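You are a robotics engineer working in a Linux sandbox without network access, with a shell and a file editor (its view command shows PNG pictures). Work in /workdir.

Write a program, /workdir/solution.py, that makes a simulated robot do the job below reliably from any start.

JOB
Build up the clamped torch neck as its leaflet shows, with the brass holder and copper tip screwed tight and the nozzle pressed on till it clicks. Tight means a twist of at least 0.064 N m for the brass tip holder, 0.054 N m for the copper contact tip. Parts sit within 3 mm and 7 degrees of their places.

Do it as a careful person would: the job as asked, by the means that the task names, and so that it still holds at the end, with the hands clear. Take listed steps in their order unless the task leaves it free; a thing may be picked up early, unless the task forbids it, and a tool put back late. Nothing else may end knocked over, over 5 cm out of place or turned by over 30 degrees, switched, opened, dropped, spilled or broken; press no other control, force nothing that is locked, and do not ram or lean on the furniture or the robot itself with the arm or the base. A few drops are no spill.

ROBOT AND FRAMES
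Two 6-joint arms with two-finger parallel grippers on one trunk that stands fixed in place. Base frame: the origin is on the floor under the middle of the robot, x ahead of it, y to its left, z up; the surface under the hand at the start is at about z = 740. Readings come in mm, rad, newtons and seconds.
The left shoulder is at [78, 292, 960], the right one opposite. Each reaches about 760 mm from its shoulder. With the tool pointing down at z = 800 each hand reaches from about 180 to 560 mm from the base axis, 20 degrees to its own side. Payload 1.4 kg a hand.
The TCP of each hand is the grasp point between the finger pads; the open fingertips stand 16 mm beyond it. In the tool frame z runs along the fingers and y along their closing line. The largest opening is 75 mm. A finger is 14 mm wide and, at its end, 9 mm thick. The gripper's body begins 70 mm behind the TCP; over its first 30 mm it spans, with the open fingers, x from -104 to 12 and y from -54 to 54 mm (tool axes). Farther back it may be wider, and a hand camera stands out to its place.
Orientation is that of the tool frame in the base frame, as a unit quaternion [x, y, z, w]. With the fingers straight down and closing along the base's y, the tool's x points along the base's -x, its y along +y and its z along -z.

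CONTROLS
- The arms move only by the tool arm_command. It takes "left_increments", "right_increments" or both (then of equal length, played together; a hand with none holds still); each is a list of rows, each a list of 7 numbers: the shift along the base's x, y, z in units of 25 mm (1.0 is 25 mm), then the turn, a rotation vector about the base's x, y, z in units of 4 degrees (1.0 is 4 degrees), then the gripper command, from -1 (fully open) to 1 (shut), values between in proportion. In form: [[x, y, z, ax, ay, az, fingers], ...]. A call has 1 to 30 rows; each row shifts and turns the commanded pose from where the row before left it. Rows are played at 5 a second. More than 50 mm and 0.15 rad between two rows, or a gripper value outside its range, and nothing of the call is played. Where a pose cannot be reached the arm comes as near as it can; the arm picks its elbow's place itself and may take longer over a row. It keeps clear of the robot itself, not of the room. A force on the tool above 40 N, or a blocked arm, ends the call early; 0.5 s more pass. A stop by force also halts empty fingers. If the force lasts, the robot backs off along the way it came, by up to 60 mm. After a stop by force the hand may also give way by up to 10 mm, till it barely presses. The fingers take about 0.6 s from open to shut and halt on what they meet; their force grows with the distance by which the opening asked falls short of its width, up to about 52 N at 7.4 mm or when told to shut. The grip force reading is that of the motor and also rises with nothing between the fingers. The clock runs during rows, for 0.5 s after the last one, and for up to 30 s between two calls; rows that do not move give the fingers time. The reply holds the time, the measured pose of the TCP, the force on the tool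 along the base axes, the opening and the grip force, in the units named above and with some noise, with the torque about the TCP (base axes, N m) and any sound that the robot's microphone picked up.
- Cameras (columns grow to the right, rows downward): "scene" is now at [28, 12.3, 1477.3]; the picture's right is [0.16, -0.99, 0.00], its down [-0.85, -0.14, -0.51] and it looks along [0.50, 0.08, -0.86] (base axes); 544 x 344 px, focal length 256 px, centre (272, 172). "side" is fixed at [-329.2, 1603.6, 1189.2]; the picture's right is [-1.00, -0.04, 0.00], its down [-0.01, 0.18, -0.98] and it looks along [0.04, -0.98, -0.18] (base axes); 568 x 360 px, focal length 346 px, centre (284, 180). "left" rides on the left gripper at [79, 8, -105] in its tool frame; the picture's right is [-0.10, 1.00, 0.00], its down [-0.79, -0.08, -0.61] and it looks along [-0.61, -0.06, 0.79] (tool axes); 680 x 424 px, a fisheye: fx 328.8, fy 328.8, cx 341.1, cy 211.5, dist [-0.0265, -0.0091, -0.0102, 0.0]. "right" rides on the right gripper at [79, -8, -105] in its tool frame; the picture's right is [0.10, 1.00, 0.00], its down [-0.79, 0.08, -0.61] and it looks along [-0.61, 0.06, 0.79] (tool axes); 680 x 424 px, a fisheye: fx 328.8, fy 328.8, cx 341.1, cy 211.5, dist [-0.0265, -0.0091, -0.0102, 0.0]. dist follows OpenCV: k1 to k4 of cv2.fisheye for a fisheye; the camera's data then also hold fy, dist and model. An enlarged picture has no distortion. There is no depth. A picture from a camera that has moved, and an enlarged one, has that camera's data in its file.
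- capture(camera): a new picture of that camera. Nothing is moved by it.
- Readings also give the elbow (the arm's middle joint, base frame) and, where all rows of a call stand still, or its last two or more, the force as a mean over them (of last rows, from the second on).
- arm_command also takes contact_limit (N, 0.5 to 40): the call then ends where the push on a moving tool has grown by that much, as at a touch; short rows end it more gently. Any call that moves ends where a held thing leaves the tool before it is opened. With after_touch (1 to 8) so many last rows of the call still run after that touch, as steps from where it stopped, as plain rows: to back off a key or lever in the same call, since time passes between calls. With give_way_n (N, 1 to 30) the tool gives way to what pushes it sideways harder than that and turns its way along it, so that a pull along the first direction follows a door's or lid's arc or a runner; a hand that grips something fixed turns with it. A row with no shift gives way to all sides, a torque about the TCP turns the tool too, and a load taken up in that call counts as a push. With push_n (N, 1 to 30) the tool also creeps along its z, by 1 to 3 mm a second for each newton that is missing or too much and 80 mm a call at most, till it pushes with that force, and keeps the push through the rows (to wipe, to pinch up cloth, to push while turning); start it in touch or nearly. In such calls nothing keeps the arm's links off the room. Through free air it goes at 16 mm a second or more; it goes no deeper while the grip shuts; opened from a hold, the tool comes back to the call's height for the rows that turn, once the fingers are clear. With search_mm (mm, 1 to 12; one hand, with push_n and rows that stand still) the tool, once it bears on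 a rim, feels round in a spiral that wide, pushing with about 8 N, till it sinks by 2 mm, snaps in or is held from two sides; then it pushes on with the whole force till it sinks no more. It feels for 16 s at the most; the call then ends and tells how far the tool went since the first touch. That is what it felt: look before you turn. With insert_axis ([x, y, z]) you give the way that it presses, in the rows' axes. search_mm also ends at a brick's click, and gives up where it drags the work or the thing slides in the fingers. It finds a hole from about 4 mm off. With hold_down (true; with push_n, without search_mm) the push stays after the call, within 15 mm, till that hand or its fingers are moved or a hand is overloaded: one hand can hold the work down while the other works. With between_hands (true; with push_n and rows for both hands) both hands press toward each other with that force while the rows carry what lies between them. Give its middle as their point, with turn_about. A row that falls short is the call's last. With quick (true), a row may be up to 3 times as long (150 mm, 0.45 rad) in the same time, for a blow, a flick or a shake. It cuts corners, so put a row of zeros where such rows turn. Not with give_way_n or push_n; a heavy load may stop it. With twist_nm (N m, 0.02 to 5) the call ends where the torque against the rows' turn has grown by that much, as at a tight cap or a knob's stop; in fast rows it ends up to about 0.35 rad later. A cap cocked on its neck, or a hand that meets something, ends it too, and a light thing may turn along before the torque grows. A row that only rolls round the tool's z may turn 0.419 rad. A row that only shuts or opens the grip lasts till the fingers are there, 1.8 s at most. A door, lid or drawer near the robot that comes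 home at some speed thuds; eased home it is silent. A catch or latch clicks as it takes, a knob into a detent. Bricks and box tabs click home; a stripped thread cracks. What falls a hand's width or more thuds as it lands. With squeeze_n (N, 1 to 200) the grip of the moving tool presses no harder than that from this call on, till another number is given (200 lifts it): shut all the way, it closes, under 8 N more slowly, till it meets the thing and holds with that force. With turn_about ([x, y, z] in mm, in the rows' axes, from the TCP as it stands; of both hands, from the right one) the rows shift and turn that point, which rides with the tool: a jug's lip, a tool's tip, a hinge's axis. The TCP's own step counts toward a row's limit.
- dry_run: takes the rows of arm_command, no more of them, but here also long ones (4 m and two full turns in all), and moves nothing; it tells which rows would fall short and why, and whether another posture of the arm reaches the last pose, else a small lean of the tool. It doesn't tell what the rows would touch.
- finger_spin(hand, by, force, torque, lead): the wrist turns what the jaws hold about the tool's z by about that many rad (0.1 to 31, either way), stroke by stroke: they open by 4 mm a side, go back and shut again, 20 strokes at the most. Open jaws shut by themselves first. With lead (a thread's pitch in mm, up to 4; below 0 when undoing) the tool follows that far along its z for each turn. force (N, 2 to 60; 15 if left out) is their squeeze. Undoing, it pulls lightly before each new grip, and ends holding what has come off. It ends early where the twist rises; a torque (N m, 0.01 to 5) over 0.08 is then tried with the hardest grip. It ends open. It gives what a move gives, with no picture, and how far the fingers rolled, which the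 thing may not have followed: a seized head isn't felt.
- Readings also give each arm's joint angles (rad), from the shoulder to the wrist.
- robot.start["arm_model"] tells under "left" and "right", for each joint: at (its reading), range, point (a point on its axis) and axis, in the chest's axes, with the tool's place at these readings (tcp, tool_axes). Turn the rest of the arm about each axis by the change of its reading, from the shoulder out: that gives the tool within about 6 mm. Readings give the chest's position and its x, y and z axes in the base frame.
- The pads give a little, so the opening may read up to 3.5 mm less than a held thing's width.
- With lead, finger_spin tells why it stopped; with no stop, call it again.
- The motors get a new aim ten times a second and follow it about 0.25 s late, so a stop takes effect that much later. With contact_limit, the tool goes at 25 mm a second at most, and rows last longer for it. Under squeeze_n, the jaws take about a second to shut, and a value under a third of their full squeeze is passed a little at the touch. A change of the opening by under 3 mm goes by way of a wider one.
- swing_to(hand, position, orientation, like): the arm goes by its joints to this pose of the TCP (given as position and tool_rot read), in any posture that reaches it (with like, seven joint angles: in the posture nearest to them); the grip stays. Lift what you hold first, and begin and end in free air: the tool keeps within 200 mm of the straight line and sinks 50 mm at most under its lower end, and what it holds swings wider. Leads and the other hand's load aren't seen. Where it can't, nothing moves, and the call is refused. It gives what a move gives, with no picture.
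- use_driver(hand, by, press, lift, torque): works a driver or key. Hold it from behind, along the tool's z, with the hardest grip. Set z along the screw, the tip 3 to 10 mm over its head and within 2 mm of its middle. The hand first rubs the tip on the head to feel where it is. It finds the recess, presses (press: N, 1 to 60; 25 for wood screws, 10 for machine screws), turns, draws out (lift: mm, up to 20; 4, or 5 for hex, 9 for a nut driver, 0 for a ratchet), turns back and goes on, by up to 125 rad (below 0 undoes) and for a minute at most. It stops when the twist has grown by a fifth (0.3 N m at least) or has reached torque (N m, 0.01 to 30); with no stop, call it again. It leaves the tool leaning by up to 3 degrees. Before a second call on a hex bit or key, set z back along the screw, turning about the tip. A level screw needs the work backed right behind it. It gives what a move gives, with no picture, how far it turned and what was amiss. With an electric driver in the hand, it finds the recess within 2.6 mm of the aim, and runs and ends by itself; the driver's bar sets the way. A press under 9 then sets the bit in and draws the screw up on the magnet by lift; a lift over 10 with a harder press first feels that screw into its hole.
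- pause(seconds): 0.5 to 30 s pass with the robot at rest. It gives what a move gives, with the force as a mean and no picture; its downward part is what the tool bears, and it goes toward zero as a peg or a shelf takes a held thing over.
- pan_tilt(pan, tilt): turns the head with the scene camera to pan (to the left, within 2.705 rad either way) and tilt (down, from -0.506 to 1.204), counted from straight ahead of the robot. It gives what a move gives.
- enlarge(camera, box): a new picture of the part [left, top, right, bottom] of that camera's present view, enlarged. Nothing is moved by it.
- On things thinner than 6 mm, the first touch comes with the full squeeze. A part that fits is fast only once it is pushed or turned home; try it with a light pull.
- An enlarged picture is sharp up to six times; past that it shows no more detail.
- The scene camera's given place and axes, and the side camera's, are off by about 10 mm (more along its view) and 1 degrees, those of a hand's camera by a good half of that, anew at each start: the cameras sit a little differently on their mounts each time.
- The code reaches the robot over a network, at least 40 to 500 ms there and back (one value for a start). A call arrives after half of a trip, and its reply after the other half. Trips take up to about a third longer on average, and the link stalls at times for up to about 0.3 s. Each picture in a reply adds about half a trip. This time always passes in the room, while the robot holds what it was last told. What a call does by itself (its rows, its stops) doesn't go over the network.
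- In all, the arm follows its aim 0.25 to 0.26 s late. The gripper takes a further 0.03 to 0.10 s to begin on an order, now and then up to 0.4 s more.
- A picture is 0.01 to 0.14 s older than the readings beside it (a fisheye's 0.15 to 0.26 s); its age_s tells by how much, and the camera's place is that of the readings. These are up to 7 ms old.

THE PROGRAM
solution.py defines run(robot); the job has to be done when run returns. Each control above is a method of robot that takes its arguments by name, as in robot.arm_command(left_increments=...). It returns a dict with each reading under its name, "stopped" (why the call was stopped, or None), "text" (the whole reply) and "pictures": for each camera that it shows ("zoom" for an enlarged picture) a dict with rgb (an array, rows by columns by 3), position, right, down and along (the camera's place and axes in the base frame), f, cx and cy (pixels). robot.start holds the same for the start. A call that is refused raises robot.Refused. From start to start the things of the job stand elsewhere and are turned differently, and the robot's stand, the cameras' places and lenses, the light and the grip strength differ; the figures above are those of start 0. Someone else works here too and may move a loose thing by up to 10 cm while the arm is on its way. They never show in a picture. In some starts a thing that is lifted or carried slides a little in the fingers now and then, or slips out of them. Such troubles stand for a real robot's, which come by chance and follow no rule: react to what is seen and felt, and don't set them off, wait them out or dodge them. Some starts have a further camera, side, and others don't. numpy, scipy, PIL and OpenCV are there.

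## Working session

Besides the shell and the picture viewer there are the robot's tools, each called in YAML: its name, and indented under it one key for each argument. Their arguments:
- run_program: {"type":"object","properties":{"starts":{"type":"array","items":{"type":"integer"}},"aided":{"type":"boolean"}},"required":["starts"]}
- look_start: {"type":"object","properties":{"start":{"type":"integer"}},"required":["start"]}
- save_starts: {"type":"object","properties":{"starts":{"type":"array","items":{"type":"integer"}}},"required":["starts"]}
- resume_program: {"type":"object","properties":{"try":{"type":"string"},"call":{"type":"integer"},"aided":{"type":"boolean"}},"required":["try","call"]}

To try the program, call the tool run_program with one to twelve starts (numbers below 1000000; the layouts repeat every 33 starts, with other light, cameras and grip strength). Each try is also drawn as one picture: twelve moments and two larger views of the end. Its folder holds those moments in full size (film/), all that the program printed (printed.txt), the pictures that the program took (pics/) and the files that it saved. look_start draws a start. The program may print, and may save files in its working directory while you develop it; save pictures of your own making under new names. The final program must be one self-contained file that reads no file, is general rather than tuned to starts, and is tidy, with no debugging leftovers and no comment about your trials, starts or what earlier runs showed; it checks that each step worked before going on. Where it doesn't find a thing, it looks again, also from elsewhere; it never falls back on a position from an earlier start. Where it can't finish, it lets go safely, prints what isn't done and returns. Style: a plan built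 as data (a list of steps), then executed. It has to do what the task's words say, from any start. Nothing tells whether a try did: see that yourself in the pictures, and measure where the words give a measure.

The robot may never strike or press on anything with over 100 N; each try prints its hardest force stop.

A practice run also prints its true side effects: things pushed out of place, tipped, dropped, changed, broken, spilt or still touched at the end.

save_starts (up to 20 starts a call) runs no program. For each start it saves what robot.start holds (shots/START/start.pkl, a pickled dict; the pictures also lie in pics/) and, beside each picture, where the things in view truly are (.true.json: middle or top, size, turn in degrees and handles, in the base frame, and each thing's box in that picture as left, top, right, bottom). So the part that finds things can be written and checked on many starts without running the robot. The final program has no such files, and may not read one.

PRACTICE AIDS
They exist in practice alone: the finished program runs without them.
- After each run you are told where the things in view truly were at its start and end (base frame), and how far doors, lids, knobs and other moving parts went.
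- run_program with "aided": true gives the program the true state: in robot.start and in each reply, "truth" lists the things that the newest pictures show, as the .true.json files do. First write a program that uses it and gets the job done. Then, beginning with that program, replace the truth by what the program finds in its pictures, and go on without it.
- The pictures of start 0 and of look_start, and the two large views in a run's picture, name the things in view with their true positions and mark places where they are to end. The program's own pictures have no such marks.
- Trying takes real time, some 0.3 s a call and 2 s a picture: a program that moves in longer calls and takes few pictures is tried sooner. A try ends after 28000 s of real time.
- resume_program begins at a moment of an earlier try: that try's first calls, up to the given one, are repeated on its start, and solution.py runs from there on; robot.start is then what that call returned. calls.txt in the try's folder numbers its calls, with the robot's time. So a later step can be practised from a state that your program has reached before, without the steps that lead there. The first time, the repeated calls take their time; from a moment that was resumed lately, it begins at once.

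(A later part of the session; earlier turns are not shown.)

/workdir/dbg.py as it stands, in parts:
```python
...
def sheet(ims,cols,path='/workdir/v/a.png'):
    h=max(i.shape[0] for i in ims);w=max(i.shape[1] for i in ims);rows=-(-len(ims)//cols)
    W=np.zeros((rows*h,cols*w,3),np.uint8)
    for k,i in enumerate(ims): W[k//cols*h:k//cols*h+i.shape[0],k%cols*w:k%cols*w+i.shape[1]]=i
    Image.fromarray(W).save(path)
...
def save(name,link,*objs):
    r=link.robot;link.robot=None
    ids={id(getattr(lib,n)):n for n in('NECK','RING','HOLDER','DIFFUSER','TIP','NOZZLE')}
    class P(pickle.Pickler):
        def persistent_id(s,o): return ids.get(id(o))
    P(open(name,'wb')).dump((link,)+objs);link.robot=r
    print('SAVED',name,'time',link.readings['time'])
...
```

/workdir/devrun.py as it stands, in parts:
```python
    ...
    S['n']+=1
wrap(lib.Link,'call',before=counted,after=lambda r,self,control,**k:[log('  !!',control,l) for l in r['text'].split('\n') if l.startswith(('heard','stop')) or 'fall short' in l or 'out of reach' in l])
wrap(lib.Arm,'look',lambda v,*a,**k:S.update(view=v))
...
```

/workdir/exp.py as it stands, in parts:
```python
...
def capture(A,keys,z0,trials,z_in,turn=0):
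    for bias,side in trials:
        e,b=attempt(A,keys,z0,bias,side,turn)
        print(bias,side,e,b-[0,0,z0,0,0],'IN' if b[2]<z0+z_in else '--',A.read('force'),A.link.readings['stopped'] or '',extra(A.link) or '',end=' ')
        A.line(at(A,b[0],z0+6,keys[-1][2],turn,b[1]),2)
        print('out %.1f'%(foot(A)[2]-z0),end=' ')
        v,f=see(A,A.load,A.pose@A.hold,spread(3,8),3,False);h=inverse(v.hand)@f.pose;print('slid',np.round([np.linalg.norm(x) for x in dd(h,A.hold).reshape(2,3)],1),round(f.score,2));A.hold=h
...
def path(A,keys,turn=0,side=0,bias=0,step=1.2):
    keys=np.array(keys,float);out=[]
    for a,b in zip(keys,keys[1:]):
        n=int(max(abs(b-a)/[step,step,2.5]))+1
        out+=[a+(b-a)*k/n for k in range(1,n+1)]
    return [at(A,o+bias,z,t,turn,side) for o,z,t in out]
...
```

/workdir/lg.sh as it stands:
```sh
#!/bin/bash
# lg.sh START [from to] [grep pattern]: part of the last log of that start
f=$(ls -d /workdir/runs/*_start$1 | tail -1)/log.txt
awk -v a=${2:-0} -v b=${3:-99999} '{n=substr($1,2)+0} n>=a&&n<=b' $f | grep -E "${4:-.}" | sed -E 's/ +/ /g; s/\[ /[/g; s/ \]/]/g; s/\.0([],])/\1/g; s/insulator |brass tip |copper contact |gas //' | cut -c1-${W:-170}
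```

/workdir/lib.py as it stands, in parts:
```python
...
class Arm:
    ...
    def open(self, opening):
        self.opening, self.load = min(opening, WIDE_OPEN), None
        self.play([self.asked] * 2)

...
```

run_program:
  starts: [6,8,11,12,14,18]
  aided: true

```text
start 6: the program ran to its end; ended at 1048 s after 568 calls; force stops 0; side effects: none; picture: runs/036_start6/film.png
truly, at the start (base frame, mm): insulator ring middle [357.0, -151.0, 754.0], turned -169.0 degrees; gas diffuser middle [309.0, 69.0, 752.0], turned -8.0 degrees; brass tip holder middle [424.0, 60.0, 753.0], turned -175.0 degrees; copper contact tip middle [339.0, -254.0, 757.0], turned 88.0 degrees; conical nozzle middle [284.0, 152.0, 778.0], turned -40.0 degrees; yellow control lead middle [357.0, -320.0, 745.0]; blue peg board middle [368.0, 16.0, 753.0], turned -92.0 degrees; yellow plug middle [473.0, -290.0, 749.0], turned -90.0 degrees; yellow plug middle [473.0, -350.0, 749.0], turned -90.0 degrees; black power lead middle [358.0, -455.0, 746.0]; black plug middle [473.0, -425.0, 751.0], turned -90.0 degrees; black plug middle [473.0, -485.0, 751.0], turned -90.0 degrees
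truly, at the end (base frame, mm): insulator ring middle [506.0, 25.0, 861.0], turned 136.0 degrees; gas diffuser middle [506.0, 25.0, 895.0], turned -108.0 degrees; brass tip holder middle [506.0, 25.0, 896.0], turned -176.0 degrees; copper contact tip middle [506.0, 25.0, 918.0], turned 131.0 degrees; conical nozzle middle [506.0, 25.0, 905.0], turned 17.0 degrees
Trouble: the insulator ring is not where it was.
Trouble: there is no clear way for the right arm.
Trouble: the copper contact tip is not where it was.
The copper contact tip resists a twist of 0.133 N m.
ALL DONE real 1096 s, 568 calls

start 8: the program ran to its end; ended at 883 s after 488 calls; force stops 0; side effects: none; picture: runs/036_start8/film.png
truly, at the start (base frame, mm): insulator ring middle [401.0, 63.0, 753.0], turned 15.0 degrees; gas diffuser middle [371.0, 44.0, 750.0], turned -130.0 degrees; brass tip holder middle [563.0, 71.0, 753.0], turned -97.0 degrees; copper contact tip middle [291.0, -100.0, 757.0], turned 93.0 degrees; conical nozzle middle [373.0, 113.0, 778.0], turned 114.0 degrees; yellow plug middle [271.0, -257.0, 749.0], turned -135.0 degrees; yellow control lead middle [168.0, -196.0, 745.0]; blue peg board middle [453.0, 71.0, 753.0], turned -128.0 degrees; yellow plug middle [229.0, -299.0, 749.0], turned -135.0 degrees; black plug middle [176.0, -352.0, 751.0], turned -135.0 degrees; leaflet middle [647.0, -212.0, 873.0], turned -116.0 degrees
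truly, at the end (base frame, mm): insulator ring middle [516.0, -58.0, 861.0], turned -106.0 degrees; gas diffuser middle [517.0, -57.0, 895.0], turned -14.0 degrees; brass tip holder middle [517.0, -57.0, 896.0], turned -91.0 degrees; copper contact tip middle [517.0, -57.0, 918.0], turned 16.0 degrees; conical nozzle middle [517.0, -57.0, 905.0], turned 111.0 degrees
Trouble: there is no clear way for the right arm.
Trouble: there is no clear way for the right arm.
The copper contact tip resists a twist of 0.129 N m.
ALL DONE real 949 s, 488 calls

start 11: the program ran to its end; ended at 905 s after 578 calls; force stops 0; side effects: none; picture: runs/036_start11/film.png
truly, at the start (base frame, mm): insulator ring middle [542.0, 195.0, 746.0], turned -160.0 degrees; gas diffuser middle [397.0, 74.0, 752.0], turned -80.0 degrees; brass tip holder middle [417.0, -107.0, 765.0], turned 86.0 degrees; conical nozzle middle [286.0, -25.0, 778.0], turned -122.0 degrees; yellow control lead middle [238.0, -196.0, 745.0]; blue peg board middle [430.0, -61.0, 753.0], turned -139.0 degrees; yellow plug middle [342.0, -257.0, 749.0], turned -135.0 degrees; yellow plug middle [299.0, -299.0, 749.0], turned -135.0 degrees; black power lead middle [143.0, -292.0, 746.0]; black plug middle [246.0, -352.0, 751.0], turned -135.0 degrees; black plug middle [204.0, -395.0, 751.0], turned -135.0 degrees
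truly, at the end (base frame, mm): insulator ring middle [588.0, -58.0, 861.0], turned 166.0 degrees; gas diffuser middle [588.0, -57.0, 895.0], turned -57.0 degrees; brass tip holder middle [588.0, -57.0, 896.0], turned 56.0 degrees; conical nozzle middle [588.0, -57.0, 905.0], turned 142.0 degrees
Trouble: the right hand's camera does not find the neck.
The copper contact tip resists a twist of 0.085 N m.
ALL DONE real 1008 s, 578 calls

start 12: the program ran to its end; ended at 6620 s after 4511 calls; force stops 0; side effects: none; picture: runs/036_start12/film.png
truly, at the start (base frame, mm): insulator ring middle [578.0, 41.0, 746.0], turned -51.0 degrees; gas diffuser middle [465.0, -35.0, 752.0], turned -115.0 degrees; brass tip holder middle [336.0, -61.0, 746.0], turned -132.0 degrees; copper contact tip middle [418.0, 0.0, 757.0], turned -154.0 degrees; conical nozzle middle [313.0, 69.0, 778.0], turned -87.0 degrees; yellow control lead middle [168.0, -196.0, 745.0]; blue peg board middle [375.0, 37.0, 753.0], turned -136.0 degrees; yellow plug middle [271.0, -257.0, 749.0], turned -135.0 degrees; yellow plug middle [229.0, -299.0, 749.0], turned -135.0 degrees; black plug middle [176.0, -352.0, 751.0], turned -135.0 degrees; leaflet middle [617.0, -199.0, 873.0], turned -140.0 degrees
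truly, at the end (base frame, mm): 
Trouble: the insulator ring is not where it was.
Trouble: the right hand's camera does not find the neck.
Trouble: the brass tip holder does not come tight.
Trouble: the brass tip holder does not come tight.
Trouble: the brass tip holder does not come tight.
Trouble: the brass tip holder does not come tight.
Trouble: the brass tip holder does not come tight.
Trouble: the brass tip holder does not come tight.
NOT DONE screw the brass tip holder tight

start 14: the program ran to its end; ended at 699 s after 392 calls; force stops 0; side effects: th tip is still touched; picture: runs/036_start14/film.png
truly, at the start (base frame, mm): insulator ring middle [575.0, 217.0, 746.0], turned 26.0 degrees; gas diffuser middle [311.0, -51.0, 752.0], turned 0.0 degrees; brass tip holder middle [498.0, -65.0, 753.0], turned 174.0 degrees; copper contact tip middle [494.0, 187.0, 757.0], turned 40.0 degrees; conical nozzle middle [379.0, 82.0, 778.0], turned 75.0 degrees; yellow plug middle [342.0, -257.0, 749.0], turned -135.0 degrees; yellow plug middle [299.0, -299.0, 749.0], turned -135.0 degrees; yellow control lead middle [238.0, -196.0, 745.0]; black plug middle [246.0, -352.0, 751.0], turned -135.0 degrees; black plug middle [204.0, -395.0, 751.0], turned -135.0 degrees; black power lead middle [143.0, -292.0, 746.0]; blue peg board middle [467.0, 35.0, 753.0], turned -135.0 degrees; leaflet middle [708.0, -227.0, 873.0], turned -125.0 degrees; red plug middle [151.0, -448.0, 748.0], turned -135.0 degrees
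truly, at the end (base frame, mm): insulator ring middle [588.0, -58.0, 861.0], turned -32.0 degrees; gas diffuser middle [587.0, -57.0, 895.0], turned -36.0 degrees; brass tip holder middle [588.0, -57.0, 896.0], turned 174.0 degrees; copper contact tip middle [572.0, -69.0, 973.0], turned 5.0 degrees; conical nozzle middle [379.0, 82.0, 778.0], turned 75.0 degrees; leaflet middle [708.0, -227.0, 873.0], turned -125.0 degrees; blue peg board middle [467.0, 35.0, 753.0], turned -135.0 degrees; yellow plug middle [342.0, -257.0, 749.0], turned -135.0 degrees; yellow plug middle [299.0, -299.0, 749.0], turned -135.0 degrees; yellow control lead middle [238.0, -196.0, 745.0]
Trouble: the gas diffuser is not where it was.
Trouble: the right arm stopped short: out of reach.
Trouble: the right arm stopped short: out of reach.
Trouble: the right arm stopped short: out of reach.
Trouble: the right arm stopped short: out of reach.
Trouble: the right arm stopped short: out of reach.
Trouble: the right arm stopped short: out of reach.
NOT DONE set the copper contact tip in the holder
Trouble: the right arm stopped short: out of reach.
Trouble: the right arm stopped short: out of reach.
Trouble: the right arm stopped short: out of reach.
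Trouble: the right arm stopped short: out of reach.
Trouble: the right arm stopped short: out of reach.
Trouble: the right arm stopped short: out of reach.

start 18: the program ran to its end; ended at 1110 s after 586 calls; force stops 1, the hardest at 40 N; side effects: none; picture: runs/036_start18/film.png
truly, at the start (base frame, mm): insulator ring middle [345.0, 268.0, 746.0], turned 146.0 degrees; gas diffuser middle [283.0, -74.0, 752.0], turned -110.0 degrees; brass tip holder middle [341.0, -14.0, 746.0], turned -123.0 degrees; copper contact tip middle [464.0, 254.0, 757.0], turned 114.0 degrees; conical nozzle middle [450.0, 165.0, 778.0], turned 77.0 degrees; black plug middle [473.0, -325.0, 751.0], turned -90.0 degrees; black power lead middle [358.0, -355.0, 746.0]; yellow plug middle [473.0, -250.0, 749.0], turned -90.0 degrees; yellow control lead middle [357.0, -220.0, 745.0]; black plug middle [473.0, -385.0, 751.0], turned -90.0 degrees; yellow plug middle [473.0, -190.0, 749.0], turned -90.0 degrees; red plug middle [473.0, -460.0, 748.0], turned -90.0 degrees; blue peg board middle [383.0, 14.0, 753.0], turned -89.0 degrees
truly, at the end (base frame, mm): insulator ring middle [506.0, 125.0, 861.0], turned -158.0 degrees; gas diffuser middle [506.0, 124.0, 895.0], turned -27.0 degrees; brass tip holder middle [506.0, 125.0, 896.0], turned 159.0 degrees; copper contact tip middle [506.0, 125.0, 918.0], turned 94.0 degrees; conical nozzle middle [506.0, 125.0, 905.0], turned 85.0 degrees
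Trouble: the left arm stopped short: stopped in row 1 (left hand): the force on the tool passed its limit at 40 N (the readings are from after the stop); the commanded pose is now the measured one.
The copper contact tip resists a twist of 0.035 N m.
The copper contact tip resists a twist of 0.053 N m.
The copper contact tip resists a twist of 0.074 N m.
ALL DONE real 1077 s, 586 calls
```

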